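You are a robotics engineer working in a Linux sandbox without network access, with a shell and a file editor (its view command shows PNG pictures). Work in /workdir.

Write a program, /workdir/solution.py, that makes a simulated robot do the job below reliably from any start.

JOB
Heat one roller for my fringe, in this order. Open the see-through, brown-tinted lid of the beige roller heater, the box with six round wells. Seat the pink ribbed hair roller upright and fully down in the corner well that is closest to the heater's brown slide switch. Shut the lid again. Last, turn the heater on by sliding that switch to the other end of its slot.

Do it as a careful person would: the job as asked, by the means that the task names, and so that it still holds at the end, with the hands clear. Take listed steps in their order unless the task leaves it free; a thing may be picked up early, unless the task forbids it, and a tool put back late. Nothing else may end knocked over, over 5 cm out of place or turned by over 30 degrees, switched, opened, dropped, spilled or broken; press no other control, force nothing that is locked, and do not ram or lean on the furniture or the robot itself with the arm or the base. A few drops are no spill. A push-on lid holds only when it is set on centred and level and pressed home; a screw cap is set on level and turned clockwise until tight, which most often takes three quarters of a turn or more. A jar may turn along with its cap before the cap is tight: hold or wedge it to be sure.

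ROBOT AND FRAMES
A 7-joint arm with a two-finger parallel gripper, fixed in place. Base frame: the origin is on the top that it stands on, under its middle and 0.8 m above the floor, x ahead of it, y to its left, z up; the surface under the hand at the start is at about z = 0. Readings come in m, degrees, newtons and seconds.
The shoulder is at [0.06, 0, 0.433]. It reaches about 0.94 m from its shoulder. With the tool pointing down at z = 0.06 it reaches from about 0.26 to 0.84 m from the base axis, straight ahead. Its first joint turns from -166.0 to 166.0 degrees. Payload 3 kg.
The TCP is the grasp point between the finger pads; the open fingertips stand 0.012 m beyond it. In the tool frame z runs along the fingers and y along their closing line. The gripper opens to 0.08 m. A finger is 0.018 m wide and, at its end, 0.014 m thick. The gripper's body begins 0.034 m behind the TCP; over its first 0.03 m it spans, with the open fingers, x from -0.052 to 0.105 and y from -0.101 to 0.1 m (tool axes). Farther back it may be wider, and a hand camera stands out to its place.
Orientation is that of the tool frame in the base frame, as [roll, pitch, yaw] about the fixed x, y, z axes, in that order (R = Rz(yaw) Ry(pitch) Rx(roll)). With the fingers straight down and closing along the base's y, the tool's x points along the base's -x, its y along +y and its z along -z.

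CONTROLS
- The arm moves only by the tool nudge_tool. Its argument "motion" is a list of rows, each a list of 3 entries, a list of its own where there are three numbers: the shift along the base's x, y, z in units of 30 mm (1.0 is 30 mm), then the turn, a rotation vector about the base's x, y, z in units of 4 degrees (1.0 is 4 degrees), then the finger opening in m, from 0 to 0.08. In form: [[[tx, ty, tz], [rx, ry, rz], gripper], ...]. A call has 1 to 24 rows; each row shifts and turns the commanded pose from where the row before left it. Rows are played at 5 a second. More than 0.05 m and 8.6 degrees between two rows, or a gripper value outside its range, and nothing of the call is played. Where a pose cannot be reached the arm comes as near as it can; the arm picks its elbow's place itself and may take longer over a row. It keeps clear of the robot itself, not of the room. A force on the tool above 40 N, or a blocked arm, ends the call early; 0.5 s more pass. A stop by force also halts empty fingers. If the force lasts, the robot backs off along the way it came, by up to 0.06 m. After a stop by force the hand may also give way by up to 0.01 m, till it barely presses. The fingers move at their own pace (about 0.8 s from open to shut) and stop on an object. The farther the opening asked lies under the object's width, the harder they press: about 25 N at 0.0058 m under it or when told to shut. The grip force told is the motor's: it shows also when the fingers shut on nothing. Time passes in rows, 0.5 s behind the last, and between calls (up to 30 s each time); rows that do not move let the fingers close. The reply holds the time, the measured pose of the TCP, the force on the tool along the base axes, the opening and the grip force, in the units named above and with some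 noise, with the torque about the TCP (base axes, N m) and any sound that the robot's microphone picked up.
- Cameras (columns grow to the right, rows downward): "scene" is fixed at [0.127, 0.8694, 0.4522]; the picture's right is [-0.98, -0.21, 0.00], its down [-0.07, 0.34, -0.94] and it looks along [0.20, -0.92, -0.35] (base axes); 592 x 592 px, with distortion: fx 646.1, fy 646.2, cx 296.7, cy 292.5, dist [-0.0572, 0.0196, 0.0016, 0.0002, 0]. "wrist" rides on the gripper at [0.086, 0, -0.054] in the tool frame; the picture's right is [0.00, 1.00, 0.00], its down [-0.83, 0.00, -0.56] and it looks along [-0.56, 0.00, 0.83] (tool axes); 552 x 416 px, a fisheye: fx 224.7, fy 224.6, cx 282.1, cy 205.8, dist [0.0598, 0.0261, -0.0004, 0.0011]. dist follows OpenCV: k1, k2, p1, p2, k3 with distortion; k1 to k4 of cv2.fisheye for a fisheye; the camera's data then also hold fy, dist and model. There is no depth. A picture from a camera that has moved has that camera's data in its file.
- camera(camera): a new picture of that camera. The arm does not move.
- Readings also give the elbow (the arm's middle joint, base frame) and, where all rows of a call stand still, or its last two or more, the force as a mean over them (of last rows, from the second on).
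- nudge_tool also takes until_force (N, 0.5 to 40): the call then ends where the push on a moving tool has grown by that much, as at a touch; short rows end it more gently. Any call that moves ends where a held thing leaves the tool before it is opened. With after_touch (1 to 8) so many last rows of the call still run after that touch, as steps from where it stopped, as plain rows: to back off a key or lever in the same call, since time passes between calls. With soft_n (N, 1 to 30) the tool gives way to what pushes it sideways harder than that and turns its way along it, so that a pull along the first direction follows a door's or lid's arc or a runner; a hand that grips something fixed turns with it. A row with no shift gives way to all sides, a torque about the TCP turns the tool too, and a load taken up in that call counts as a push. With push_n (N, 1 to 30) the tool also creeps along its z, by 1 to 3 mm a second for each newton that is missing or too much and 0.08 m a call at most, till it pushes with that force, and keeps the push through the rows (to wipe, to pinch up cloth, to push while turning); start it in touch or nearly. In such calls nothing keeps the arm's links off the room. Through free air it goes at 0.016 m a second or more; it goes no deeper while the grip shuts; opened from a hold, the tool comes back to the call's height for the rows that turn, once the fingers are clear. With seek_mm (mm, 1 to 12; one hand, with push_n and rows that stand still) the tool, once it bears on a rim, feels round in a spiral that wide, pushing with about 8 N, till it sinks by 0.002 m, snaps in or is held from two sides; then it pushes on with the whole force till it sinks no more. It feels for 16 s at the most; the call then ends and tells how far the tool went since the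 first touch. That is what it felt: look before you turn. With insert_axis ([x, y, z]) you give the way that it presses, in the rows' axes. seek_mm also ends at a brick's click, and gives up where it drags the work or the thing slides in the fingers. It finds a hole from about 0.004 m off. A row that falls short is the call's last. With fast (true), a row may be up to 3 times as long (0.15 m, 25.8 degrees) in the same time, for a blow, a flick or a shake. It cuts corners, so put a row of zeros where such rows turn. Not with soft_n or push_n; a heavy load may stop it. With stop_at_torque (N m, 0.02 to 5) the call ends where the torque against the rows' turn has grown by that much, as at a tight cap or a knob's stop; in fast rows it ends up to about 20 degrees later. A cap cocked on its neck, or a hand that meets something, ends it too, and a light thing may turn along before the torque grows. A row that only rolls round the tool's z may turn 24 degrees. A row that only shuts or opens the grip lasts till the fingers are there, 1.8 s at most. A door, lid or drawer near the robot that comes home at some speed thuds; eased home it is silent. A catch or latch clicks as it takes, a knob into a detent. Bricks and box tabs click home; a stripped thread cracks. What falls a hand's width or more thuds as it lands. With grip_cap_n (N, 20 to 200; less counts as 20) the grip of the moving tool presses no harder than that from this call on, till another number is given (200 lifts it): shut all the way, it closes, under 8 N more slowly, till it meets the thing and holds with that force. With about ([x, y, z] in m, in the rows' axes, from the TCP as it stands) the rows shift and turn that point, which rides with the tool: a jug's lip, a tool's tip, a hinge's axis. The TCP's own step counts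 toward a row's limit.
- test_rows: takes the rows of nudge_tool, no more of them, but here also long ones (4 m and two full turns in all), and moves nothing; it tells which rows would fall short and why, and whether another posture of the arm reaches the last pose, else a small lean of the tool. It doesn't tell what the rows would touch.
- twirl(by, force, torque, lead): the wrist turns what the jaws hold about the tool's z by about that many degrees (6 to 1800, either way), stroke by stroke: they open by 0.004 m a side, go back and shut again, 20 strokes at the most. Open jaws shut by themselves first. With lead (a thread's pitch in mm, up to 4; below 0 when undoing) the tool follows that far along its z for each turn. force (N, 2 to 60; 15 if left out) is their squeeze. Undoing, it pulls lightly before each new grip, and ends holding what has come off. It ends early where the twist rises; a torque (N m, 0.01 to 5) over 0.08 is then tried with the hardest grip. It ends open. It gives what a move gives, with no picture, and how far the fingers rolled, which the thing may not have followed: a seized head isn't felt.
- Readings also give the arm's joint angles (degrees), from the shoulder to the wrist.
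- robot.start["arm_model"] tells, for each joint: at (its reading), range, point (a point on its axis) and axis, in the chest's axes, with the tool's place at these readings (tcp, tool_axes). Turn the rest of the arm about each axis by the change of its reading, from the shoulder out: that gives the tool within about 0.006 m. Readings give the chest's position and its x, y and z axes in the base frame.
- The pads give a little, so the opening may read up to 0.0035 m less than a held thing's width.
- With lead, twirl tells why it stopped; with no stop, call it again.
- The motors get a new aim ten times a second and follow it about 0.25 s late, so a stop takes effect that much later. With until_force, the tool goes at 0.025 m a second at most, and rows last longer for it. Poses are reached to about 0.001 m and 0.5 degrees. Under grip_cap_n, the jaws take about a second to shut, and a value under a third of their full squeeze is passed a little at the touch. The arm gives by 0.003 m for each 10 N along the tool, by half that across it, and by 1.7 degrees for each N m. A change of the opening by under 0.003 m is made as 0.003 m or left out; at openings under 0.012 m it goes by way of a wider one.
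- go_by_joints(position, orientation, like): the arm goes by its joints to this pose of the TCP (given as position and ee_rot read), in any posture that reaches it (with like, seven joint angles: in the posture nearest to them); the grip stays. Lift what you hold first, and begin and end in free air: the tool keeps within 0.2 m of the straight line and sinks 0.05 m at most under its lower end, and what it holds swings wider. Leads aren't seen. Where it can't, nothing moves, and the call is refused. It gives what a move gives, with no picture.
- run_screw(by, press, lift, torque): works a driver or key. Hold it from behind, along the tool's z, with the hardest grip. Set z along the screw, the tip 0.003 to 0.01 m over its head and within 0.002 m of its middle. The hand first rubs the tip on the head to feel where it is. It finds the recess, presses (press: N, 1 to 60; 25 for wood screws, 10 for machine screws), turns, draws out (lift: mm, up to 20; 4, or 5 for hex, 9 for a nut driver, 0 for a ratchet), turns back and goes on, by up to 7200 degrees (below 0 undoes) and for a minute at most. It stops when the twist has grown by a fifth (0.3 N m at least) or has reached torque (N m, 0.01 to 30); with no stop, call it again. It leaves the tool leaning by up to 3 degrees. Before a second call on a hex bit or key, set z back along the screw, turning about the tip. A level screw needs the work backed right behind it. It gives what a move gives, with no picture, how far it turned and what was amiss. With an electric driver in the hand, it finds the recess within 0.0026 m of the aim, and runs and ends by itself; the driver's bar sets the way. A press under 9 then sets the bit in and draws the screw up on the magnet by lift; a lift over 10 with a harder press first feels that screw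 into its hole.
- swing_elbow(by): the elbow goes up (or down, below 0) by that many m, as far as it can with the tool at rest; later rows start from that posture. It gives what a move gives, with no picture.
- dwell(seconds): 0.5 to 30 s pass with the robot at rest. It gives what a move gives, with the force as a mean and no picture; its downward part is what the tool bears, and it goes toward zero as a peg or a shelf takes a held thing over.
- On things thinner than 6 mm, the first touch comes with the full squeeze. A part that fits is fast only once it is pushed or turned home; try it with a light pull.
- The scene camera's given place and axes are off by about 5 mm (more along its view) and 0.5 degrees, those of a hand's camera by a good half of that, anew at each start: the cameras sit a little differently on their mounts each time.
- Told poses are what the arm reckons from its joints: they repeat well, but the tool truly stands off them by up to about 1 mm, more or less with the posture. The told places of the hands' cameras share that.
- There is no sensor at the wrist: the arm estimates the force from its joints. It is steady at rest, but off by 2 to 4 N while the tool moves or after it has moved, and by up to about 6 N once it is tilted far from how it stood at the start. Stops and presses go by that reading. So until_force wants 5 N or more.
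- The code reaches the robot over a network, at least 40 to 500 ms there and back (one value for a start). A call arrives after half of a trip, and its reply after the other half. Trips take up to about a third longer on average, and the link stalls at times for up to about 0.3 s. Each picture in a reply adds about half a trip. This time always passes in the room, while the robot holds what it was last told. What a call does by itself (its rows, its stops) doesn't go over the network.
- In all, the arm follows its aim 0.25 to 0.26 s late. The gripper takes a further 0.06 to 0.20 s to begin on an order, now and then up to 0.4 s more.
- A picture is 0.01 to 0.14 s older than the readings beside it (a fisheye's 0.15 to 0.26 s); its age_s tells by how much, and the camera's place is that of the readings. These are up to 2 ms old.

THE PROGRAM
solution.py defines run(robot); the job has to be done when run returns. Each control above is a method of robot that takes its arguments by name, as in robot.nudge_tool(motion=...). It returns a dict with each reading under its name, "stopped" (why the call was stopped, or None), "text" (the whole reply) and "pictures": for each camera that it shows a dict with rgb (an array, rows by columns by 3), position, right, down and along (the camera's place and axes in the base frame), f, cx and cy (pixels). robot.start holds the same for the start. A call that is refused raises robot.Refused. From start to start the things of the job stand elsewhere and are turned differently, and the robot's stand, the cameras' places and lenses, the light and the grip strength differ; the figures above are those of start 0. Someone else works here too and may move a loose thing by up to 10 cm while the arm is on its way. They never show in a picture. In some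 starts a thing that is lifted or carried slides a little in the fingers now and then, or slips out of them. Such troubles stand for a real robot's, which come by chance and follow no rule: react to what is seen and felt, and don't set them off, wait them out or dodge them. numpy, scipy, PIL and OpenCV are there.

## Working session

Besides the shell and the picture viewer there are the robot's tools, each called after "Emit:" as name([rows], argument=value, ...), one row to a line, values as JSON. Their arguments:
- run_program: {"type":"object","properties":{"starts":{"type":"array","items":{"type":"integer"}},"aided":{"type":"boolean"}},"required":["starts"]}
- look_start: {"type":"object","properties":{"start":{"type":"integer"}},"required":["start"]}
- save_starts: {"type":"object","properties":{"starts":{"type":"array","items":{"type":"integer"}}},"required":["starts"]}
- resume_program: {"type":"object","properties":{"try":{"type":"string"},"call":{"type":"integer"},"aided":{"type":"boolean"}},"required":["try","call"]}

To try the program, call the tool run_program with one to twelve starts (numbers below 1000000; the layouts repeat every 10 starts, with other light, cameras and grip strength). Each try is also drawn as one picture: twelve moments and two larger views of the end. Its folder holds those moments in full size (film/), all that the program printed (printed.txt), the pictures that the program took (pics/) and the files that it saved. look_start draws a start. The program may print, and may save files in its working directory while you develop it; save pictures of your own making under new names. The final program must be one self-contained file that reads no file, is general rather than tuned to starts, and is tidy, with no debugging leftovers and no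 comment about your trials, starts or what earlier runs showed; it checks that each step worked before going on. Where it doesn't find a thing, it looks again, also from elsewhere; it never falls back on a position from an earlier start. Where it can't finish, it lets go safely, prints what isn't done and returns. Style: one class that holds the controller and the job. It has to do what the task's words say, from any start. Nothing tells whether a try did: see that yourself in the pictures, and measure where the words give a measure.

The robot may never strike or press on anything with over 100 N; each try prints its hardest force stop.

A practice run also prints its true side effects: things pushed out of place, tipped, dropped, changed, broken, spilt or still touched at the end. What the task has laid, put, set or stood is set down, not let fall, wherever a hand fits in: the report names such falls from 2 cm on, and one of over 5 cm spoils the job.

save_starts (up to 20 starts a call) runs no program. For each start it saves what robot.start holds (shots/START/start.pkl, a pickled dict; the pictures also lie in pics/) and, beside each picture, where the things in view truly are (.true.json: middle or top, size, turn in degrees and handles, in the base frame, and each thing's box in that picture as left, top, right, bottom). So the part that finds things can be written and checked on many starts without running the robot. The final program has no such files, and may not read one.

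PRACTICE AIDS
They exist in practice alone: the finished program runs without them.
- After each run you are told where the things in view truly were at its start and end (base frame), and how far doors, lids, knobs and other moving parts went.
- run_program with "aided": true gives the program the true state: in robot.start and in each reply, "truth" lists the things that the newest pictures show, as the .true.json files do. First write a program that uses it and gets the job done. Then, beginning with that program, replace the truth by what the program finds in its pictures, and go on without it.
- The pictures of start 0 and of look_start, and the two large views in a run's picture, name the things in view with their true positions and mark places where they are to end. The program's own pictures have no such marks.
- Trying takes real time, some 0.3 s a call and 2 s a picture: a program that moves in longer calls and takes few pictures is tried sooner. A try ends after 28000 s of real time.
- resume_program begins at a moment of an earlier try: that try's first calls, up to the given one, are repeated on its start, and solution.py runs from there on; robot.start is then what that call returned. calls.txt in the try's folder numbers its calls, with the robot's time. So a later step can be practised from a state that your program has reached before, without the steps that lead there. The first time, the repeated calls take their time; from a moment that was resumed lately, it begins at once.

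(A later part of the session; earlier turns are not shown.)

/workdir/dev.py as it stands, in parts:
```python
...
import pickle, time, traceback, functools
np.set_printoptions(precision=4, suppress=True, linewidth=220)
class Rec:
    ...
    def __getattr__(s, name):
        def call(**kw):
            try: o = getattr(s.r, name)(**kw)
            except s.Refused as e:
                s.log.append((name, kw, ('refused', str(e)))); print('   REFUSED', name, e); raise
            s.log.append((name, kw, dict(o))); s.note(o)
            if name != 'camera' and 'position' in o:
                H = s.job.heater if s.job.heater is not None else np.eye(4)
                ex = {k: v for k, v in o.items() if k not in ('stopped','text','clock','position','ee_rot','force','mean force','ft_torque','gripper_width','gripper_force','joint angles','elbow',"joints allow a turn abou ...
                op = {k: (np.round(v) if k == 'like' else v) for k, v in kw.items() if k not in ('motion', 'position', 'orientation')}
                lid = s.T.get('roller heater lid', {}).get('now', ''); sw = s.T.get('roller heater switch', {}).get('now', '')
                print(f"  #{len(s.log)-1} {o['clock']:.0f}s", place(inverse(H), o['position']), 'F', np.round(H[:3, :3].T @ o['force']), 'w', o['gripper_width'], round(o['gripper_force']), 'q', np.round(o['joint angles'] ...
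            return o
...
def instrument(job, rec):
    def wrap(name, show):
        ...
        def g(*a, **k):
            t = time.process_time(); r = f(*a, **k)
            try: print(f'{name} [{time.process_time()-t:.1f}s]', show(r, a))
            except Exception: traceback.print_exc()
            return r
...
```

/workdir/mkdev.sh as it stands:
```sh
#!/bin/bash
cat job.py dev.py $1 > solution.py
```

```bash
cd /workdir && sed -n 830,1221p job.py
```

```text
            spoke = self.heater[:3, :3] @ unit(place(turned(X, -start, HINGE), TAB_HOLD) - HINGE)
            sideways = self.heater[:3, 0]
            strain = self.force - rest_force - 6 * spoke * (35 < (start + end) / 2 < 92)
            give = 0.0002 * (strain @ spoke) * spoke + 0.00012 * (strain @ sideways) * sideways
            shares = np.linspace(0, 1, int(np.ceil(abs(end - start) / step)) + 1)
            way = [frame(give * share) @ self.hand_on_tab(start + (end - start) * share) for share in shares]
            if not self.play(way[0], way[1:], **options) or abs(self.width - 2 * TAB[1][0]) > 0.005:
                return False
        return True

    def lid_station(self):
        """The pose from which the heater and its lid are measured."""
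        return self.hand_on_tab(self.lid_angle, 0.04) if self.lid_angle < 15 else self.hand_at((0, 0.06, 0.255))

    def look_at_lid(self):
        for _ in range(3):
            station = self.lid_station()
            self.rise(station[2, 3] - 0.03)
            self.travel(station)
            angle = self.measure_lid(self.track_heater())
            if angle is not None:
                self.lid_angle = min(angle, LID_OPEN)
                return
            self.lid_angle = LID_OPEN if self.lid_angle < 15 else 0.0
            self.rise(CRUISE)
        raise RuntimeError("the lid could not be measured")

    def move_lid(self, goal):
        """Take the lid by its tab, swing it to the goal angle and let go of it."""
        start = self.lid_angle if self.lid_angle > 1.5 else 0
        hold = self.hand_on_tab(start)
        self.travel(self.hand_on_tab(start, 0.05), self.hand_on_tab(start, 0.024), step=0.015)
        self.move(hold, step=0.003, until_force=8)
        if np.linalg.norm(difference(self.tool, hold)[0]) < 0.004:
            if not self.state["stopped"]:
                self.trim(hold)
            rest_force = self.force
            self.set_jaws(0)
            if abs(self.width - 2 * TAB[1][0]) < 0.004:
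                marks = [a for a in (6, 18, 30, 41, 52, 63, 74, 85, 93) if min(start, goal) + 2 < a < max(start, goal) - 2]
                marks = [start] + marks[::1 if goal > start else -1]
                if self.swing_lid(marks, rest_force):
                    self.swing_lid([marks[-1], goal - 1.5], rest_force, step=0.5, until_force=12)
                offset = place(inverse(self.heater), place(self.tool, PAD_PIVOT)) - HINGE
                rest = TAB_HOLD - HINGE
                self.lid_angle = max(0.0, np.degrees(np.arctan2(offset[1], offset[2]) - np.arctan2(rest[1], rest[2])))
        self.set_jaws(0.062)
        back = self.hand_on_tab(self.lid_angle, 0.04) @ inverse(self.hand_on_tab(self.lid_angle))
        self.travel(back @ self.tool, step=0.01)

    def set_lid(self, goal, tolerance):
        """Swing the lid until it is seen to stand at the goal angle."""
        self.opening = 0.062
        for attempt in range(4):
            self.look_at_lid()
            if abs(self.lid_angle - goal) < tolerance:
                return
            if attempt < 3:
                arc = [self.hand_on_tab(angle) for angle in np.linspace(self.lid_angle, goal, 8)]
                self.limber(self.hand_on_tab(self.lid_angle, 0.05), *arc, self.hand_on_tab(goal, 0.04))
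                self.move_lid(goal)
        raise RuntimeError(f"the lid stays at {self.lid_angle:.0f} degrees")

    def open_lid(self):
        self.set_lid(LID_OPEN, 15)

    def shut_lid(self):
        self.set_lid(0, 0.8)

    # ------------------------------------------------------------------ the roller

    @property
    def well(self):
        """The middle of the rim of the corner well that is closest to the switch."""
        corners = WELLS[np.abs(WELLS[:, 0]) > 0.03]
        return corners[np.argmin(np.linalg.norm(corners - np.mean(KNOB, 0), axis=1))]

    def in_heater(self, pose):
        return place(inverse(self.heater), pose[:3, 3])

    def scan(self, near):
        """Views of the table from four sides of a place in the heater's frame, taken from over all things."""
        self.opening = WIDE
        self.rise(CRUISE)
        stations = []
        for x, y in ((0, 0.09), (0.1, 0), (0, -0.08), (-0.1, 0)):
            station = self.hand_at((near[0] + x, min(near[1] + y, 0.06), CRUISE))
            distance = np.linalg.norm(station[:2, 3])
            station[:2, 3] *= np.clip(distance, 0.38, 0.72) / distance
            stations.append(station)
        self.limber(*stations)
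        views = []
        for station in stations:
            self.move(station)
            views.append(self.look())
        self.table_views += views
        return views

    def find_roller(self, near):
        """The roller's pose, measured from round about it; the search begins near a place."""
        places = [near, (-0.08, -0.18), (0.05, -0.02), (0.08, -0.28), (-0.24, -0.3), (-0.22, -0.04), (-0.1, -0.42), near]
        while places:
            near = places.pop(0)
            middle = place(self.heater, (*near[:2], 0))
            views = self.scan(near)
            roller = self.locate_roller(views, middle)
            if roller is None:
                roller = self.locate_roller([self.look(), self.look("scene")] + views[1:3], middle)
            elif np.linalg.norm(self.in_heater(roller)[:2] - near[:2]) < 0.07 or not places:
                self.map_heights(roller)
                return roller
            if roller is not None and places:
                places = [self.in_heater(roller)] + places[:-1]
        raise RuntimeError("the roller was not found")

    def is_seated(self, roller):
        offset = self.in_heater(roller) - (*self.well[:2], WELL_FLOOR + ROLLER_HALF)
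        return np.linalg.norm(offset[:2]) < 0.008 and abs(offset[2]) < 0.004 and slant(roller[:3, 2]) < 12

    def grips(self, roller):
        """The ways to take the roller: the tool's pose and what speaks against it.

        A roller that lies is taken by a leaning hand, which can stand it up; where there is
        no room for that, it is taken from above, to be laid down elsewhere.
        """
        pose = inverse(self.heater) @ roller
        centre, axis = pose[:3, 3], pose[:3, 2]
        hold = centre + ROLLER_HOLD * axis
        tilt = np.degrees(np.arccos(axis[2]))
        if tilt < 15:
            return [(self.hand_at(hold, yaw=yaw), abs(yaw) / 2000) for yaw in range(-60, 121, 15)]
        yaw = np.degrees(np.arctan2(-axis[0], axis[1]))
        yaws = [(angle + 90) % 360 - 90 for angle in (yaw, yaw + 180)]
        ways = [(self.hand_at(centre + 0.004 * Z, yaw=angle), 0.3) for angle in yaws]
        if tilt < 105:
            leaning = self.hand_at(hold, tilt=min(0, 45 - tilt), yaw=yaws[0], own=(0.003, 0, 0.002))
            ways.append((leaning, 0.0 if abs(yaws[0] - 30) < 100 else 0.6))
        return ways

    def way_down(self, hand):
        """The poses by which the hand comes down on a grip from over all things."""
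        plumb = self.hand_at(self.in_heater(hand), yaw=self.yaw_of(hand))
        top = frame((CRUISE - hand[2, 3]) * Z)
        return [top @ plumb @ turned(Z, turn) for turn in self.half_turns(hand)] + [top @ hand, frame(0.055 * Z) @ hand]

    def yaw_of(self, hand):
        """The hand's yaw in the heater's frame, in the range that the wrist covers."""
        across = self.heater[:3, :3].T @ hand[:3, 1]
        return (np.degrees(np.arctan2(-across[1], -across[0])) + 90) % 360 - 90

    def half_turns(self, hand):
        """Turns back from the hand's yaw that lead from the present yaw to it the right way round."""
        return np.linspace(self.yaw_of(hand) - self.yaw_of(self.tool), 0, 3)[1:-1]

    def pick_roller(self, roller):
        """Take hold of the roller and lift it; gives its pose in the hand, or None."""
        options = [(self.crowding(hand, opening) + against + (0.06 - opening), index, opening)
                   for index, (hand, against) in enumerate(self.grips(roller)) for opening in (0.046, 0.06)]
        _, index, self.opening = min(options)
        hand = self.grips(roller)[index][0]
        way = self.way_down(hand)
        self.limber(*way, hand)
        self.travel(*way)
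        seen, share = self.fit_roller([self.look()], roller, (0.002, 0.002, 0.002, 0.03, 0.03))
        if share < 0.58 or np.linalg.norm(seen[:3, 3] - roller[:3, 3]) > 0.008:
            return None
        hand = frame(seen[:3, 3] - roller[:3, 3]) @ hand
        self.trim(frame(0.055 * Z) @ hand)
        self.feel_down(hand, 0.004)
        if self.tool[2, 3] > hand[2, 3] + 0.005:
            return None
        self.trim(hand)
        self.set_jaws(0, 40)
        self.taken_at = self.tool
        if self.holding and self.carry(frame(0.015 * Z) @ self.tool, step=0.005):
            held = self.roller_in_hand(self.look())
            if held is not None:
                return held
        self.let_go()
        return None

    @property
    def holding(self):
        return self.opening == 0 and abs(self.width - 2 * ROLLER_RADIUS) < 0.006

    def carry(self, *poses, step=0.02):
        """Move with the roller; False if it has left the fingers."""
        for _ in range(3):
            self.move(*poses, step=step)
            if not self.holding or (self.state["stopped"] and self.dropped()):
                return False
            if np.linalg.norm(difference(self.tool, poses[-1])[0]) < 0.004:
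                return True
            poses = poses[-1:]
        raise RuntimeError("the roller could not be carried to its place")

    def dropped(self):
        self.set_jaws(0, 40)
        return not self.holding

    def feel_down(self, goal, step):
        """Go down to the goal, or until something bears the hand."""
        for _ in range(4):
            height = self.tool[2, 3]
            if self.move(goal, step=step, until_force=7) or height - self.tool[2, 3] < 0.0015:
                return

    def let_go(self):
        """Open the fingers; a held roller is first set down where it was taken."""
        if self.holding and self.taken_at is not None:
            over = frame(max(0.0, self.tool[2, 3] - self.taken_at[2, 3]) * Z) @ self.taken_at
            self.move(over, step=0.02)
            self.feel_down(self.taken_at, 0.004)
        self.release()

    def release(self):
        self.set_jaws(min(WIDE, max(self.width, 2 * ROLLER_RADIUS) + 0.016))
        self.taken_at = None
        self.move(frame(0.045 * Z) @ self.tool, step=0.01)

    @staticmethod
    def lean_of(held):
        """How far the held roller's foot points from the fingers' direction toward the camera (degrees)."""
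        return np.degrees(np.arctan2(-held[0, 2], -held[2, 2]))

    def hand_for_roller(self, held, foot, yaw=0.0):
        """The tool's pose that has the held roller upright with its foot at a point of the heater's frame."""
        return self.hand_at(foot, tilt=self.lean_of(held), yaw=yaw, own=place(held, -ROLLER_HALF * Z))

    def lay_down(self, held):
        """Lay the held roller where a leaning hand has room to take it."""
        def lying(x, y, yaw):
            return self.heater @ frame((x, y, ROLLER_RADIUS)) @ turned(Z, yaw) @ turned(X, -90)

        def worth(spot):
            hand = self.grips(lying(*spot))[-1][0]
            ground = place(lying(*spot), grid((-0.04, 0, 0.04), [0], (-0.04, 0, 0.04)))
            cells = (place(inverse(self.heater), ground)[:, 1::-1] - MAP_CORNER[::-1]) / MAP_CELL
            reach = abs(np.linalg.norm(hand[:2, 3]) - 0.52)
            return self.crowding(hand, WIDE) + 20 * sample(self.heights, cells).sum() + 0.3 * reach + abs(spot[2] - 30) / 2000

        spot = min(grid(np.arange(-0.24, 0.1, 0.02), np.arange(-0.38, -0.15, 0.02), (0, 30, 60)), key=worth)
        lean = self.lean_of(held)
        hand = self.hand_at((*spot[:2], ROLLER_RADIUS - 0.003), tilt=lean - 90 * np.sign(lean),
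                            yaw=spot[2] + 180 * (lean < 0), own=held[:3, 3])
        lifted = frame((0.13 - self.tool[2, 3]) * Z) @ self.tool
        over = frame((0.13 - hand[2, 3]) * Z) @ hand
        way = [lifted, frame(over[:3, 3] - lifted[:3, 3]) @ lifted]
        way += [over @ turned(Z, turn) for turn in self.half_turns(hand)] + [over, frame(0.012 * Z) @ hand]
        if self.carry(way[0]):
            self.limber(*way[1:], hand)
            if all(self.carry(pose) for pose in way[1:]):
                self.feel_down(hand, 0.002)
        self.release()
        return spot[:2]

    def bring_to_well(self, held):
        """Carry the roller low over the table to the heater's front, stand it up and bring it over its well."""
        foot = self.in_heater(self.tool @ held @ frame(-ROLLER_HALF * Z))
        height = BODY[1][2] + 0.03
        lifted = frame(max(0.0, height - foot[2]) * Z) @ self.tool
        front = np.array([np.clip(foot[0], -0.03, self.well[0]), min(max(foot[1], -0.16), self.well[1]), height])
        shifted = frame(self.heater[:3, :3] @ (front - foot) * (1, 1, 0)) @ lifted
        yaw = self.yaw_of(self.tool)
        way = [shifted, self.hand_for_roller(held, front + 0.01 * Z, yaw / 2), self.hand_for_roller(held, front),
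               self.hand_for_roller(held, (*self.well[:2], height))]
        if not self.carry(lifted):
            return False
        self.limber(*way, self.hand_for_roller(held, (*self.well[:2], WELL_FLOOR)))
        return all(self.carry(pose) for pose in way)

    def aim_at_well(self, held, height):
        """Measure the roller in the hand and the heater, and set the foot at a height over the well."""
        view = self.look()
        held = self.roller_in_hand(view, held)
        if held is None:
            return None
        rims = np.concatenate([ring_edge(end * (ROLLER_HALF + 0.002) * Z, ROLLER_RADIUS + 0.002, 16) for end in (-1, 1)])
        self.mask_out(view, self.pixels(view, place(self.tool @ held, rims[:, 0])))
        self.track_heater(view)
        goal = self.hand_for_roller(held, self.well + height * Z)
        if not self.carry(frame(max(0.0, self.tool[2, 3] - goal[2, 3]) * Z) @ goal, goal, step=0.008):
            return None
        self.trim(goal)
        return held

    def insert_roller(self, held):
        """Lower the roller into its well, and let go of it only once it is well inside."""
        for offset in ((0, 0), (0, 0), (0, 0.002), (0, -0.002), (0.002, 0), (-0.002, 0)):
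            for height in (0.014, 0.006):
                held = self.aim_at_well(held, height)
                if held is None:
                    return
            foot = np.add(self.well[:2], offset)
            self.trim(self.hand_for_roller(held, (*foot, self.well[2] + 0.006)))
            self.feel_down(self.hand_for_roller(held, (*foot, WELL_FLOOR - 0.004)), 0.002)
            if not self.holding or self.in_heater(self.tool @ held @ frame(-ROLLER_HALF * Z))[2] < WELL_FLOOR + 0.011:
                self.release()
                return
            if not self.carry(frame(0.02 * Z) @ self.tool, step=0.008):
                return

    def seen_seated(self):
        """Look from above whether the roller stands on its well's floor."""
        self.rise(0.15)
        views = []
        for x in (0.06, -0.01):
            self.travel(self.hand_at((x, -0.035, 0.17)))
            views.append(self.look())
        self.track_heater(views[-1])
        pose, share = self.fit_roller(views, self.heater @ frame((*self.well[:2], WELL_FLOOR + ROLLER_HALF)), LOOSE)
        return share > 0.58 and self.is_seated(pose)

    def seat_roller(self):
        near = (-0.1, -0.19)
        for _ in range(9):
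            roller = self.find_roller(near)
            if self.is_seated(roller):
                return
            near = self.in_heater(roller)
            held = self.pick_roller(roller)
            if held is None:
                continue
            if not -20 < self.lean_of(held) < 58:
                near = self.lay_down(held)
                continue
            if self.bring_to_well(held):
                self.insert_roller(held)
            near = self.in_heater(self.tool)
            if self.holding:
                self.rise(0.145)
                near = self.in_heater(self.taken_at)
                self.let_go()
            elif np.linalg.norm(near[:2] - self.well[:2]) < 0.06 and self.seen_seated():
                return
        raise RuntimeError("the roller could not be seated")

    # ------------------------------------------------------------------ the switch

    def hand_on_knob(self, slide, clearance=0.0):
        point = np.mean(KNOB, 0) * (1, 1, 0) + (slide, 0, BODY[1][2] + 0.0052)
        return self.hand_at(point, tilt=12, own=(PAD_TIP + clearance) * Z)

    def switch_on(self):
        """Pinch the knob and slide it over, bearing down on it so that the heater stays put."""
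        station = lambda: self.hand_on_knob(KNOB_TRAVEL / 2, 0.07)
        self.limber(station(), self.hand_on_knob(0), self.hand_on_knob(KNOB_TRAVEL), station())
        self.opening = 0.032
        goal = None
        for attempt in range(4):
            self.travel(station())
            slide = self.measure_knob(self.track_heater())
            if slide is None:
                continue
            if goal is None:
                goal = KNOB_TRAVEL if slide < KNOB_TRAVEL / 2 else 0.0
            if abs(slide - goal) < 0.001:
                return
            slide = np.clip(slide, 0, KNOB_TRAVEL)
            self.travel(self.hand_on_knob(slide, 0.02), step=0.015)
            self.trim(self.hand_on_knob(slide, 0.02))
            if self.move(self.hand_on_knob(slide), step=0.002, until_force=7):
                self.set_jaws(0, 30)
                if 0.007 < self.width < 0.015:
                    start = self.hand_on_knob(slide)
                    press = frame(-0.0025 * (1 + attempt / 2) * Z)
                    end = self.hand_on_knob(goal + np.sign(goal - slide) * 0.0025)
                    self.play(start, [press @ start])
                    self.play(start, between(start, [end], 0.002))
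                    self.play(end, [inverse(press) @ self.hand_on_knob(goal)])
            self.set_jaws(0.032)
            self.travel(self.tool @ frame(-0.03 * Z), step=0.01)
        raise RuntimeError("the switch was not seen at the other end of its slot")

    # ------------------------------------------------------------------ the job

    def run(self):
        steps = [("find the heater", self.find_heater), ("open the lid", self.open_lid), ("seat the roller", self.seat_roller),
                 ("shut the lid", self.shut_lid), ("switch the heater on", self.switch_on)]
        for index, (_, step) in enumerate(steps):
            try:
                step()
            except (RuntimeError, self.robot.Refused) as trouble:
                print(f"Not done: {', '.join(name for name, _ in steps[index:])}. Reason: {trouble}.")
                return
        self.opening = WIDE
        self.move(self.hand_at((0.02, -0.08, 0.22)))
        print("Done: the roller is in its well, the lid is shut and the heater is on.")


def run(robot):
    RollerHeaterJob(robot).run()
```

```bash
cd /workdir && ./mkdev.sh && python3 -c "import ast;ast.parse(open('solution.py').read())" && echo ok
```

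```text
ok
```

Emit:
run_program(starts=[1,4], aided=true)

```text
start 1: the program ran to its end; ended at 192 s after 122 calls; force stops 0; side effects: none; picture: runs/008_start1/film.png
truly, at the start (base frame, m): roller heater lid middle [0.425, 0.183, 0.097], turned to -0.0 degrees (shut 0.0, open 100.0); pink hair roller middle [0.373, 0.367, 0.035], turned 137.0 degrees; front right roller well top [0.36, 0.161, 0.03], turned -135.0 degrees; roller heater switch middle [0.326, 0.206, 0.062], slid to 0.0 (shut 0.0, open 0.018); hot roller heater plug middle [0.546, 0.02, 0.24], turned -135.0 degrees; toothbrush charger plug middle [0.58, 0.054, 0.24], turned -135.0 degrees; small spray bottle trigger middle [0.328, -0.089, 0.18], turned to -0.0 degrees (shut 0.0, open 20.0); hot roller heater cord middle [0.421, 0.039, 0.031]; hot roller heater middle [0.412, 0.196, 0.028], turned -135.0 degrees; toothbrush head middle [0.508, 0.418, 0.193], turned -135.0 degrees; small spray bottle middle [0.315, -0.117, 0.112], turned -115.0 degrees; toothbrush button middle [0.498, 0.428, 0.104], slid to -0.0 (shut 0.0, open 0.002); toothbrush charger cord middle [0.665, 0.269, 0.025]; electric toothbrush middle [0.509, 0.417, 0.084], turned -135.0 degrees; hand mirror middle [0.206, 0.218, 0.006], turned -93.0 degrees; toothbrush charger middle [0.65, 0.354, 0.017], turned -135.0 degrees
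truly, at the end (base frame, m): roller heater lid middle [0.425, 0.182, 0.097], turned to -0.0 degrees (shut 0.0, open 100.0); pink hair roller middle [0.359, 0.16, 0.065], turned 151.0 degrees; front right roller well top [0.36, 0.16, 0.03], turned -135.0 degrees; roller heater switch middle [0.313, 0.192, 0.062], slid to 0.018 (shut 0.0, open 0.018); hot roller heater middle [0.412, 0.195, 0.028], turned -135.0 degrees; toothbrush head middle [0.508, 0.418, 0.193], turned -135.0 degrees; hand mirror middle [0.206, 0.218, 0.006], turned -93.0 degrees; toothbrush button middle [0.498, 0.428, 0.104], slid to -0.0 (shut 0.0, open 0.002); hot roller heater cord middle [0.421, 0.039, 0.031]; electric toothbrush middle [0.509, 0.417, 0.084], turned -135.0 degrees; lid middle [0.424, 0.46, 0.048], turned -125.0 degrees; body butter jar middle [0.424, 0.46, 0.025], turned -125.0 degrees; small spray bottle trigger middle [0.328, -0.089, 0.18], turned to -0.0 degrees (shut 0.0, open 20.0); toothbrush charger cord middle [0.665, 0.269, 0.025]; small spray bottle middle [0.315, -0.117, 0.112], turned -115.0 degrees; toothbrush charger middle [0.65, 0.354, 0.017], turned -135.0 degrees
truly, parts that move: roller heater lid turns from 0 (shut) to 100 (open) degrees: -0 at the start, -0 to 100 on the way, -0 at the end; roller heater switch slides from 0 (shut) to 18 (open) mm: 0 at the start, 0 to 18 on the way, 18 at the end; small spray bottle trigger turns from 0 (shut) to 20 (open) degrees: -0 at the start, -0 to -0 on the way, -0 at the end; toothbrush button slides from 0 (shut) to 2 (open) mm: -0 at the start, -0 to -0 on the way, -0 at the end; cleaner start key slides from 0 (shut) to 2 (open) mm: -0 at the start, -0 to -0 on the way, -0 at the end; jewelry cleaner lid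 turns from 0 (shut) to 104 (open) degrees: -0 at the start, -0 to -0 on the way, -0 at the end
 7}  
  #103 166s [ 0.0539 -0.0701  0.0733] F [3. 1. 1.] w 0.0112 28 q [ 68  32 -13 158  34  -9  69] -0.0 0.0001 {'grip_cap_n': 30}  
  #104 167s [ 0.0538 -0.0702  0.0732] F [5. 1. 6.] w 0.0112 28 q [ 68  32 -13 158  34  -9  69] -0.0 -0.0   
  #105 170s [ 0.0711 -0.07    0.0732] F [-3.  2.  7.] w 0.0112 28 q [ 65  32 -10 161  33 -12  69] -0.0 0.0171   
  #106 171s [ 0.0712 -0.07    0.0732] F [ 1. -1.  4.] w 0.0112 28 q [ 65  32 -10 161  33 -12  69] -0.0 0.0171   
  #107 172s [ 0.0711 -0.07    0.0731] F [-0.  1.  0.] w 0.0323 0 q [ 66  31 -10 161  34 -11  69] -0.0 0.0171 {'grip_cap_n': 25}  
  #108 174s [ 0.0714 -0.0762  0.1028] F [ 0. -0. -0.] w 0.0323 0 q [ 78  25 -20 163  37  -5  68] -0.0 0.0171   
  #109 175s [ 0.0627 -0.0842  0.1405] F [ 1.  0. -1.] w 0.0323 0 q [104  20 -44 165  35   4  71] -0.0 0.0171   
fit_heater [0.0s] True err [ 0.1 -0.7 -0.1] 0.3 [[29, 40]] at [ 0.4114  0.1955 -0.0001]
measure_knob [0.0s] (np.float64(0.016878395211259802), 0.0171, [[11, 12]])
  #111 177s [ 0.0702 -0.0748  0.0919] F [ 2. -1.  2.] w 0.0323 0 q [ 73  28 -15 162  38  -7  67] -0.0 0.0171   
  #112 178s [ 0.0703 -0.0741  0.0919] F [ 2. -1.  2.] w 0.0323 0 q [ 74  28 -16 162  38  -7  66] -0.0 0.0171   
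  #113 181s [ 0.0707 -0.0702  0.0731] F [ 2. -0.  3.] w 0.0323 0 q [ 66  32 -10 160  36 -11  67] -0.0 0.0171 {'until_force': 7}  
  #114 183s [ 0.0707 -0.0701  0.0731] F [ 1. -0.  3.] w 0.0112 28 q [ 66  32 -10 160  36 -11  67] -0.0 0.0169 {'grip_cap_n': 30}  
  #115 184s [ 0.0707 -0.0701  0.0731] F [ 2.  0. 13.] w 0.0112 28 q [ 66  32 -10 160  36 -11  67] -0.0 0.0168   
  #116 185s [ 0.072  -0.0702  0.0732] F [-5.  2. 10.] w 0.0112 28 q [ 65  32  -9 161  36 -12  67] -0.0 0.018   
  #117 186s [ 0.0719 -0.0702  0.0732] F [0. 1. 2.] w 0.0112 28 q [ 65  32  -9 161  36 -12  67] -0.0 0.018   
  #118 187s [ 0.0719 -0.0702  0.0732] F [ 0. -0.  2.] w 0.0323 0 q [ 65  32  -9 161  36 -11  67] -0.0 0.018 {'grip_cap_n': 25}  
  #119 188s [ 0.072  -0.0765  0.1031] F [ 1. -0. -0.] w 0.0323 0 q [ 78  25 -19 163  40  -5  66] -0.0 0.018   
  #120 190s [ 0.0632 -0.0846  0.1408] F [1. 1. 0.] w 0.0323 0 q [105  21 -45 165  37   5  70] -0.0 0.018   
fit_heater [0.0s] True err [ 0.5 -0.8 -0.1] 0.0 [[30, 40]] at [ 0.4111  0.1953 -0.0001]
measure_knob [0.0s] (np.float64(0.01790063871066566), 0.018, [[12, 12]])
  #122 192s [ 0.0189 -0.0806  0.2197] F [ 1.  0. -0.] w 0.08 0 q [ 149   12 -102  160   28   25   66] -0.0 0.018   
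Done: the roller is in its well, the lid is shut and the heater is on.

start 4: the program ran to its end; ended at 168 s after 116 calls; force stops 0; side effects: none; picture: runs/008_start4/film.png
truly, at the start (base frame, m): roller heater lid middle [0.425, 0.254, 0.097], turned to -0.0 degrees (shut 0.0, open 100.0); pink hair roller middle [0.366, 0.595, 0.035], turned -99.0 degrees; front right roller well top [0.36, 0.231, 0.03], turned -135.0 degrees; roller heater switch middle [0.326, 0.277, 0.062], slid to 0.0 (shut 0.0, open 0.018); hot roller heater plug middle [0.546, 0.091, 0.24], turned -135.0 degrees; toothbrush charger plug middle [0.58, 0.125, 0.24], turned -135.0 degrees; small spray bottle trigger middle [0.328, -0.018, 0.18], turned to -0.0 degrees (shut 0.0, open 20.0); hot roller heater cord middle [0.421, 0.11, 0.031]; hot roller heater middle [0.412, 0.267, 0.028], turned -135.0 degrees; small spray bottle middle [0.315, -0.046, 0.112], turned -115.0 degrees; toothbrush head middle [0.508, 0.489, 0.193], turned -135.0 degrees; hand mirror middle [0.206, 0.288, 0.006], turned -93.0 degrees; toothbrush button middle [0.498, 0.499, 0.104], slid to -0.0 (shut 0.0, open 0.002)
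truly, at the end (base frame, m): roller heater lid middle [0.426, 0.253, 0.097], turned to -0.0 degrees (shut 0.0, open 100.0); pink hair roller middle [0.361, 0.23, 0.065], turned -98.0 degrees; front right roller well top [0.36, 0.231, 0.03], turned -135.0 degrees; roller heater switch middle [0.314, 0.263, 0.062], slid to 0.018 (shut 0.0, open 0.018); hot roller heater middle [0.412, 0.266, 0.028], turned -135.0 degrees; toothbrush head middle [0.508, 0.489, 0.193], turned -135.0 degrees; hand mirror middle [0.206, 0.288, 0.006], turned -93.0 degrees; toothbrush button middle [0.498, 0.499, 0.104], slid to -0.0 (shut 0.0, open 0.002); hot roller heater cord middle [0.421, 0.11, 0.031]; electric toothbrush middle [0.509, 0.488, 0.084], turned -135.0 degrees; hot roller heater plug middle [0.546, 0.091, 0.24], turned -135.0 degrees; lid middle [0.424, 0.53, 0.048], turned -125.0 degrees; toothbrush charger plug middle [0.58, 0.125, 0.24], turned -135.0 degrees; body butter jar middle [0.424, 0.53, 0.025], turned -125.0 degrees; small spray bottle trigger middle [0.328, -0.018, 0.18], turned to -0.0 degrees (shut 0.0, open 20.0); toothbrush charger cord middle [0.665, 0.34, 0.025]
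truly, parts that move: roller heater lid turns from 0 (shut) to 100 (open) degrees: -0 at the start, -0 to 100 on the way, -0 at the end; roller heater switch slides from 0 (shut) to 18 (open) mm: 0 at the start, 0 to 18 on the way, 18 at the end; small spray bottle trigger turns from 0 (shut) to 20 (open) degrees: -0 at the start, -0 to -0 on the way, -0 at the end; toothbrush button slides from 0 (shut) to 2 (open) mm: -0 at the start, -0 to -0 on the way, -0 at the end; top right drawer slides from 0 (shut) to 410 (open) mm: 0 at the start, 0 to 0 on the way, 0 at the end; cleaner start key slides from 0 (shut) to 2 (open) mm: -0 at the start, -0 to -0 on the way, -0 at the end; jewelry cleaner lid turns from 0 (shut) to 104 (open) degrees: -0 at the start, -0 to -0 on the way, -0 at the end
.  1.] w 0.062 0 q [-89 -31 140 142  58  23  46] -0.0 0.0 {'grip_cap_n': 25}  
  #98 146s [-0.0003 -0.0345  0.1682] F [ 0. -1.  2.] w 0.062 0 q [-81 -25 130 145  48  26  52] -0.0 0.0   
  #99 147s [-0.0005 -0.0328  0.1681] F [0. 0. 1.] w 0.062 0 q [-81 -25 130 145  48  26  52] -0.0 0.0   
fit_heater [0.0s] True err [ 2.1  1.1 -0.7] 0.1 [[38, 40]] at [ 0.4117  0.2638 -0.0007]
measure_lid [1.0s] (np.float64(-0.04492082365658144), -0.0, [[54, 122]])
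  #101 150s [-0.0011 -0.0336  0.1684] F [-0.  1.  2.] w 0.062 0 q [-66 -38 116 143  66  38  42] -0.0 0.0 {'like': array([-67., -37., 117., 143.,  65.,  37.,  42.])}  
limber [0.4s] 
  #102 151s [ 0.0631 -0.0834  0.1414] F [ 0. -0.  1.] w 0.0318 0 q [-49 -43 120 152  68  28  55] -0.0 0.0   
fit_heater [0.0s] True err [1.8 2.6 0.1] 0.1 [[37, 40]] at [0.413  0.2629 0.0001]
measure_knob [0.0s] (np.float64(-0.0002714701255700884), 0.0, [[12, 14]])
  #104 153s [ 0.0537 -0.075   0.091 ] F [ 1. -1.  1.] w 0.0318 0 q [-60 -49 131 146  79  26  47] -0.0 0.0   
  #105 154s [ 0.0532 -0.0735  0.0931] F [ 1. -1.  1.] w 0.0318 0 q [-60 -49 130 146  77  26  48] -0.0 0.0   
  #106 154s [ 0.0545 -0.0747  0.0919] F [ 1. -0.  1.] w 0.0318 0 q [-60 -49 131 146  79  26  46] -0.0 0.0   
  #107 157s [ 0.0531 -0.0699  0.0731] F [1. 1. 2.] w 0.0318 0 q [-63 -52 134 144  82  25  44] -0.0 0.0 {'until_force': 7}  
  #108 159s [ 0.0536 -0.0699  0.0731] F [ 1. -0.  1.] w 0.0112 29 q [-63 -52 134 144  82  25  44] -0.0 0.0002 {'grip_cap_n': 30}  
  #109 160s [ 0.0536 -0.0699  0.0731] F [ 3. -1. 12.] w 0.0112 29 q [-63 -52 134 144  82  25  44] -0.0 0.0002   
  #110 162s [ 0.0717 -0.0699  0.0733] F [-2. -1. 11.] w 0.0112 30 q [-63 -50 136 146  85  22  42] -0.0 0.018   
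  #111 163s [ 0.0716 -0.0698  0.0733] F [ 2. -0.  2.] w 0.0112 29 q [-63 -50 136 146  85  23  42] -0.0 0.018   
  #112 164s [ 0.071  -0.0695  0.073 ] F [ 0. -0.  1.] w 0.0323 0 q [-63 -50 136 146  85  23  42] -0.0 0.018 {'grip_cap_n': 25}  
  #113 166s [ 0.0715 -0.0763  0.1027] F [ 0. -1.  2.] w 0.0323 0 q [-57 -46 130 149  78  24  48] -0.0 0.018   
  #114 167s [ 0.0628 -0.0842  0.1407] F [1. 1. 3.] w 0.0323 0 q [-50 -42 120 152  67  28  55] -0.0 0.018   
fit_heater [0.0s] True err [1.7 2.3 0.1] 0.0 [[31, 40]] at [0.4128 0.2632 0.0001]
measure_knob [0.0s] (np.float64(0.01770741895419846), 0.018, [[12, 14]])
  #116 168s [ 0.0194 -0.08    0.2206] F [ 1. -0.  1.] w 0.08 0 q [-44 -32 100 149  55  40  54] -0.0 0.018   
Done: the roller is in its well, the lid is shut and the heater is on.
```

```bash
cd /workdir
python3 - <<'EOF'
s=open('dev.py').read()
s=s.replace("np.set_printoptions","_trace = open('trace.txt', 'w'); _print = print\ndef dprint(*a): _print(*a, file=_trace); _trace.flush()\nnp.set_printoptions",1)
s=s.replace("print('   REFUSED'","dprint('   REFUSED'").replace('print(f"  #{','dprint(f"  #{').replace("try: print(f'{name}","try: dprint(f'{name}")
open('dev.py','w').write(s)
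EOF
cut -c1-170 runs/008_start4/printed.txt | sed -e 's/q \[[^]]*\]//' | head -140
```

```text
calibrate_on_pads [1.3s] [-0.002  -0.0035 -0.0045]
spot_lid [0.0s] [array([0.41, 0.25, 0.  ]), array([0.4, 0.4, 0. ]), array([-0.09, -0.26,  0.  ])]
limber [0.0s] 
  #1 3s [0.41   0.2498 0.3297] F [-1. -0.  2.] w 0.08 0  -0.0 0.0   
calibrate_on_pads [2.8s] [-0.002  -0.0035 -0.0045]
match_ledge [1.2s] (array([0.41 , 0.267, 0.   ]), -135)
fit_heater [0.0s] True err [ 1.6 -1.4 -0.8] 0.0 [[40, 40]] at [ 0.41    0.2664 -0.0008]
limber [0.0s] 
  #3 9s [-0.0196 -0.1003  0.2997] F [1. 1. 1.] w 0.08 0  -0.0 0.0   
fit_heater [0.0s] True err [-0.5 -1.4 -0.1] 0.4 [[38, 40]] at [ 0.4115  0.2678 -0.0001]
  #5 11s [-0.001  -0.0298  0.1901] F [ 1. -1.  2.] w 0.08 0  -0.0 0.0   
fit_heater [0.0s] True err [ 0.6 -1.2  0.5] 0.1 [[38, 40]] at [0.4109 0.2669 0.0005]
fit_heater [0.1s] True err [ 1.1 -0.5 -0.1] -0.1 [[40, 40], [38, 40], [38, 40], [28, 28], [28, 28], [28, 28]] at [ 0.411   0.2661 -0.0001]
survey [0.3s] (array([-0.0022, -0.0038, -0.0044]), array([-0.0036, -0.002 ,  0.0036]))
  #7 13s [ 0.0008 -0.0345  0.1666] F [-0.  1.  1.] w 0.062 0  -0.0 0.0   
fit_heater [0.0s] True err [ 1.2 -0.7  0.2] -0.2 [[38, 40]] at [0.4108 0.2661 0.0002]
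measure_lid [0.8s] (np.float64(0.024903959332178094), -0.0, [[61, 121]])
  #9 16s [ 0.0005 -0.0342  0.1665] F [2. 1. 1.] w 0.062 0  -0.0 0.0 {'like': array([ 66.,  16., -21., 148.,  18.,  17.,  74.])}  
  #10 17s [ 0.0008 -0.0342  0.1659] F [-0.  1.  1.] w 0.062 0  -0.0 0.0 {'like': array([ 76.,  17., -29., 148.,  26.,  19.,  68.])}  
limber [0.6s] 
  #11 18s [-0.0003 -0.0347  0.151 ] F [-0.  0.  3.] w 0.062 0  -0.0 0.0   
  #12 21s [ 0.0001 -0.0349  0.127 ] F [ 0. -1.  1.] w 0.062 0  -0.0 0.0 {'until_force': 8}  
  #13 23s [-0.0003 -0.0349  0.1269] F [-1. -0.  2.] w 0.0398 22  0.0 0.0 {'grip_cap_n': 25}  
  #14 24s [-0.0004 -0.0273  0.14  ] F [ 0. -2.  0.] w 0.04 23  6.0 0.0   
  #15 26s [-0.0004 -0.0084  0.1635] F [-2. -1.  1.] w 0.04 23  18.1 0.0   
  #16 28s [-0.0003  0.0152  0.1831] F [-0. -0. -3.] w 0.04 23  30.2 0.0   
  #17 29s [-0.0006  0.041   0.1967] F [ 1. -2.  0.] w 0.04 23  41.8 0.0   
  #18 31s [-0.0005  0.0673  0.2044] F [ 1. -2.  4.] w 0.04 22  52.9 -0.0   
  #19 32s [-0.0006  0.0955  0.2069] F [ 1. -3.  1.] w 0.04 22  64.2 0.0   
  #20 34s [-0.0005  0.1235  0.2038] F [ 0. -0.  6.] w 0.04 22  75.5 0.0   
  #21 36s [-0.0004  0.1491  0.1963] F [ 1. -1.  3.] w 0.04 22  86.4 0.0   
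  #22 37s [-0.0005  0.1668  0.1875] F [2. 0. 3.] w 0.04 22  94.3 0.0   
  #23 40s [-0.0002  0.178   0.1818] F [ 1.  3. 10.] w 0.04 22  99.4 0.0 {'until_force': 12}  
  #24 42s [-0.0001  0.1783  0.182 ] F [1. 1. 2.] w 0.0617 0  100.0 0.0 {'grip_cap_n': 25}  
  #25 43s [0.0006 0.1635 0.2168] F [ 1. -0.  2.] w 0.062 0  100.0 0.0   
  #26 44s [0.0007 0.1635 0.2251] F [1. 1. 1.] w 0.062 0  100.0 0.0   
  #27 46s [-0.001   0.0598  0.2555] F [-1.  0.  2.] w 0.062 0  100.0 0.0   
fit_heater [0.1s] True err [ 0.4 -0.6  0.1] -0.1 [[40, 40], [187, 192]] at [0.4115 0.2661 0.0001]
measure_lid [1.5s] (np.float64(99.37985088251862), 100.0, [[41, 117]])
  #29 49s [0.0005 0.0591 0.2748] F [1. 1. 2.] w 0.08 0  100.0 0.0   
  #30 55s [0.0001 0.059  0.275 ] F [ 1. -1.  1.] w 0.08 0  100.0 0.0 {'like': array([-12.,  -1.,  42., 146.,   1.,  35.,  74.])}  
  #31 57s [-0.0002  0.0591  0.2749] F [1. 0. 2.] w 0.08 0  100.0 0.0 {'like': array([-50.,  -5.,  81., 146.,   8.,  35.,  69.])}  
  #32 59s [0.0003 0.0592 0.2745] F [-0. -0.  1.] w 0.08 0  100.0 0.0 {'like': array([-56., -14.,  88., 145.,  23.,  37.,  58.])}  
limber [2.1s] 
  #33 61s [-0.0998 -0.1002  0.2749] F [-0. -0.  1.] w 0.08 0  100.0 0.0   
  #35 62s [ 0.0006 -0.189   0.2756] F [-1. -1.  3.] w 0.08 0  100.0 0.0   
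  #37 64s [-0.101  -0.2708  0.2745] F [-1.  0.  2.] w 0.08 0  100.0 0.0   
  #39 66s [-0.1994 -0.1903  0.2752] F [ 2. -0.  1.] w 0.08 0  100.0 0.0   
fit_roller [0.4s] ('c [0.367  0.5945 0.0324] ax [ 0.007 -0.003  1.   ] errH [-0.3  1.  -2.6] tilt 0', 0.92)
locate_roller [1.2s] c [0.367  0.5945 0.0324] ax [ 0.007 -0.003  1.   ]
limber [0.0s] 
  #41 68s [-0.1996 -0.1746  0.2755] F [ 1. -0.  2.] w 0.08 0  100.0 0.0   
  #43 70s [-0.1003 -0.2634  0.2751] F [-0.  0.  3.] w 0.08 0  100.0 0.0   
  #45 72s [-0.1985 -0.3437  0.2745] F [0. 0. 1.] w 0.08 0  100.0 0.0   
  #47 73s [-0.2257 -0.2476  0.2752] F [1. 1. 1.] w 0.08 0  100.0 0.0   
fit_roller [0.5s] ('c [0.3661 0.5941 0.0308] ax [0.009 0.002 1.   ] errH [ 0.6  0.7 -4.2] tilt 0', 0.95)
locate_roller [1.4s] c [0.3661 0.5941 0.0308] ax [0.009 0.002 1.   ]
map_heights [0.3s] 
limber [0.4s] 
  #49 78s [-0.1993 -0.2652  0.1024] F [-0. -0.  2.] w 0.059 0  100.0 0.0   
fit_roller [0.2s] ('c [0.3668 0.5946 0.0335] ax [-0.006  0.006  1.   ] errH [-0.3  0.9 -1.5] tilt 0', 1.0)
  #51 79s [-0.2001 -0.2637  0.1045] F [-0.  0. -0.] w 0.059 0  100.0 0.0   
  #52 80s [-0.2    -0.264   0.1044] F [-0.  0. -0.] w 0.059 0  100.0 0.0   
  #53 83s [-0.2005 -0.2641  0.0501] F [ 1. -1.  3.] w 0.059 0  100.0 0.0 {'until_force': 7}  
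  #54 84s [-0.1997 -0.2647  0.0491] F [1. 0. 3.] w 0.059 0  100.0 0.0   
  #55 85s [-0.2003 -0.264   0.0498] F [ 1. -1.  1.] w 0.059 0  100.0 0.0   
  #56 87s [-0.2003 -0.2639  0.0498] F [ 1. -1.  1.] w 0.0328 37  100.0 0.0 {'grip_cap_n': 40}  
  #57 88s [-0.1995 -0.2642  0.0646] F [ 2. -0.  1.] w 0.0328 37  100.0 0.0   
fit_roller [0.2s] ('c [0.3662 0.5956 0.0471] ax [-0.009  0.013  1.   ] errH [ 0.1  0.4 -1.9] tilt 0', 0.94)
roller_in_hand [0.8s] c [ 0.0014 -0.      0.0181] ax [ 0.014  0.003 -1.   ]
pick_roller [1.5s] c [ 0.0014 -0.      0.0181] ax [ 0.014  0.003 -1.   ]
  #59 90s [-0.2005 -0.2635  0.1376] F [1. 1. 1.] w 0.0328 37  100.0 0.0   
limber [0.0s] 
  #60 93s [-0.0295 -0.16    0.1381] F [-0.  0.  1.] w 0.0328 37  100.0 0.0   
  #61 94s [-0.0304 -0.158   0.1477] F [0. 0. 1.] w 0.0328 37  100.0 0.0   
  #62 95s [-0.0299 -0.1586  0.1382] F [-0.  0.  1.] w 0.0328 37  100.0 0.0   
  #63 97s [ 0.0604 -0.0108  0.1379] F [-0. -1. -0.] w 0.0328 37  100.0 0.0   
fit_roller [0.1s] ('c [0.3599 0.2321 0.1201] ax [ 0.014 -0.002  1.   ] errH [ 1.4 -0.2 -1.9] tilt 1', 0.98)
roller_in_hand [0.1s] c [ 0.0014 -0.0001  0.018 ] ax [ 0.007  0.004 -1.   ]
fit_heater [0.0s] True err [ 2.2  1.5 -0.7] -0.3 [[39, 40], [132, 140]] at [ 0.4117  0.2634 -0.0007]
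  #65 99s [ 0.0621 -0.0113  0.119 ] F [0. 1. 1.] w 0.0328 37  100.0 0.0   
  #66 100s [ 0.0611 -0.0104  0.1184] F [ 1. -1.  1.] w 0.0328 36  100.0 0.0   
  #67 100s [ 0.0613 -0.012   0.1195] F [-0. -0.  1.] w 0.0328 37  100.0 0.0   
fit_roller [0.1s] ('c [0.3588 0.2302 0.101 ] ax [ 0.004 -0.     1.   ] errH [ 1.4 -0.3 -2. ] tilt 1', 0.98)
roller_in_hand [0.1s] c [ 0.0015 -0.0001  0.018 ] ax [ 0.01   0.004 -1.   ]
fit_heater [0.0s] True err [ 1.8  1.1 -0.8] -0.3 [[35, 40], [125, 132]] at [ 0.4117  0.264  -0.0008]
  #69 102s [ 0.0619 -0.01    0.1101] F [ 0. -1.  2.] w 0.0328 37  100.0 0.0   
  #70 103s [ 0.0605 -0.0116  0.1116] F [1. 0. 1.] w 0.0328 37  100.0 0.0   
  #71 104s [ 0.0614 -0.0111  0.1111] F [-0.  0.  0.] w 0.0328 37  100.0 0.0   
  #72 108s [ 0.0617 -0.0107  0.082 ] F [ 0. -0.  1.] w 0.0328 37  100.0 0.0 {'until_force': 7} {'stopped in row 17': "the force on the tool
  #73 109s [ 0.0616 -0.0108  0.082 ] F [-0. -0.  2.] w 0.0328 37  100.0 0.0 {'until_force': 7} {'stopped in row 3': "the force on the tool 
  #74 110s [ 0.0616 -0.0108  0.0819] F [-0. -0.  2.] w 0.0488 0  100.0 0.0 {'grip_cap_n': 25}  
  #75 112s [ 0.0623 -0.0111  0.1272] F [ 1. -1.  1.] w 0.0488 0  100.0 0.0   
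  #76 112s [ 0.0615 -0.0115  0.1501] F [-1.  1.  0.] w 0.0488 0  100.0 0.0   
  #77 114s [ 0.0603 -0.0344  0.1697] F [ 0. -0.  0.] w 0.0488 0  100.0 0.0   
  #79 115s [-0.0098 -0.035   0.1703] F [ 2. -0.  2.] w 0.0488 0  100.0 0.0   
fit_heater [0.1s] True err [ 1.2  1.2 -0.2] -0.2 [[38, 40], [165, 192]] at [ 0.4121  0.2643 -0.0002]
fit_roller [0.3s] ('c [0.3602 0.2292 0.0624] ax [-0.007 -0.     1.   ] errH [ 1.1  1.5 -2.6] tilt 0', 0.97)
seen_seated [0.5s] True
  #81 117s [-0.0087 -0.0355  0.2251] F [ 2. -0.  1.] w 0.0617 0  100.0 0.0   
  #82 118s [-0.0006  0.0606  0.2555] F [-0. -1.  2.] w 0.0617 0  100.0 0.0   
fit_heater [0.1s] True err [ 1.2  1.1 -0.6] -0.3 [[40, 40], [175, 192]] at [ 0.4121  0.2644 -0.0006]
measure_lid [1.4s] (np.float64(99.05644482271366), 100.0, [[43, 118]])
limber [0.1s] 
  #84 122s [0.0001 0.1696 0.2056] F [ 2. -1.  2.] w 0.0617 0  100.0 0.0   
  #85 124s [-0.0001  0.1777  0.1831] F [ 3. -1.  2.] w 0.0617 0  100.0 0.0 {'until_force': 8}  
  #86 126s [-0.0001  0.1772  0.1834] F [-1.  2.  4.] w 0.04 22  99.7 0.0 {'grip_cap_n': 25}  
  #87 128s [0.0002 0.1653 0.1916] F [3. 1. 0.] w 0.04 23  93.8 0.0   
  #88 129s [-0.0001  0.1476  0.2004] F [5. 2. 6.] w 0.04 23  85.6 0.0   
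  #89 130s [-0.0001  0.1213  0.2076] F [0. 1. 4.] w 0.04 22  74.1 0.0   
  #90 132s [0.     0.0935 0.2098] F [5. 2. 7.] w 0.04 23  62.9 0.0   
  #91 134s [-0.0001  0.0653  0.2062] F [ 4. -1.  8.] w 0.04 22  51.5 0.0   
  #92 135s [-0.      0.0384  0.1968] F [ 4. -2.  9.] w 0.04 23  40.0 0.0   
  #93 137s [0.0001 0.0141 0.1828] F [ 2. -1.  5.] w 0.04 22  28.8 0.0   
  #94 138s [-0.     -0.0093  0.1629] F [3. 2. 0.] w 0.04 22  16.7 0.0   
  #95 140s [ 0.0002 -0.0276  0.1388] F [ 0.  1. -0.] w 0.04 23  4.7 0.0   
  #96 143s [ 0.0002 -0.0332  0.1283] F [-0.  0.  2.] w 0.04 23  -0.0 0.0 {'until_force': 12} {'heard': 'thud', 'stopped in row 12': "the fo
  #97 145s [-0.0005 -0.0341  0.1283] F [-0.  0.  1.] w 0.062 0  -0.0 0.0 {'grip_cap_n': 25}  
  #98 146s [-0.0003 -0.0345  0.1682] F [ 0. -1.  2.] w 0.062 0  -0.0 0.0   
  #99 147s [-0.0005 -0.0328  0.1681] F [0. 0. 1.] w 0.062 0  -0.0 0.0   
fit_heater [0.0s] True err [ 2.1  1.1 -0.7] 0.1 [[38, 40]] at [ 0.4117  0.2638 -0.0007]
measure_lid [1.0s] (np.float64(-0.04492082365658144), -0.0, [[54, 122]])
  #101 150s [-0.0011 -0.0336  0.1684] F [-0.  1.  2.] w 0.062 0  -0.0 0.0 {'like': array([-67., -37., 117., 143.,  65.,  37.,  42.])}  
limber [0.4s] 
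  #102 151s [ 0.0631 -0.0834  0.1414] F [ 0. -0.  1.] w 0.0318 0  -0.0 0.0   
fit_heater [0.0s] True err [1.8 2.6 0.1] 0.1 [[37, 40]] at [0.413  0.2629 0.0001]
measure_knob [0.0s] (np.float64(-0.0002714701255700884), 0.0, [[12, 14]])
  #104 153s [ 0.0537 -0.075   0.091 ] F [ 1. -1.  1.] w 0.0318 0  -0.0 0.0   
  #105 154s [ 0.0532 -0.0735  0.0931] F [ 1. -1.  1.] w 0.0318 0  -0.0 0.0   
  #106 154s [ 0.0545 -0.0747  0.0919] F [ 1. -0.  1.] w 0.0318 0  -0.0 0.0   
  #107 157s [ 0.0531 -0.0699  0.0731] F [1. 1. 2.] w 0.0318 0  -0.0 0.0 {'until_force': 7}  
  #108 159s [ 0.0536 -0.0699  0.0731] F [ 1. -0.  1.] w 0.0112 29  -0.0 0.0002 {'grip_cap_n': 30}  
  #109 160s [ 0.0536 -0.0699  0.0731] F [ 3. -1. 12.] w 0.0112 29  -0.0 0.0002   
  #110 162s [ 0.0717 -0.0699  0.0733] F [-2. -1. 11.] w 0.0112 30  -0.0 0.018   
  #111 163s [ 0.0716 -0.0698  0.0733] F [ 2. -0.  2.] w 0.0112 29  -0.0 0.018   
  #112 164s [ 0.071  -0.0695  0.073 ] F [ 0. -0.  1.] w 0.0323 0  -0.0 0.018 {'grip_cap_n': 25}  
  #113 166s [ 0.0715 -0.0763  0.1027] F [ 0. -1.  2.] w 0.0323 0  -0.0 0.018   
  #114 167s [ 0.0628 -0.0842  0.1407] F [1. 1. 3.] w 0.0323 0  -0.0 0.018   
fit_heater [0.0s] True err [1.7 2.3 0.1] 0.0 [[31, 40]] at [0.4128 0.2632 0.0001]
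measure_knob [0.0s] (np.float64(0.01770741895419846), 0.018, [[12, 14]])
```

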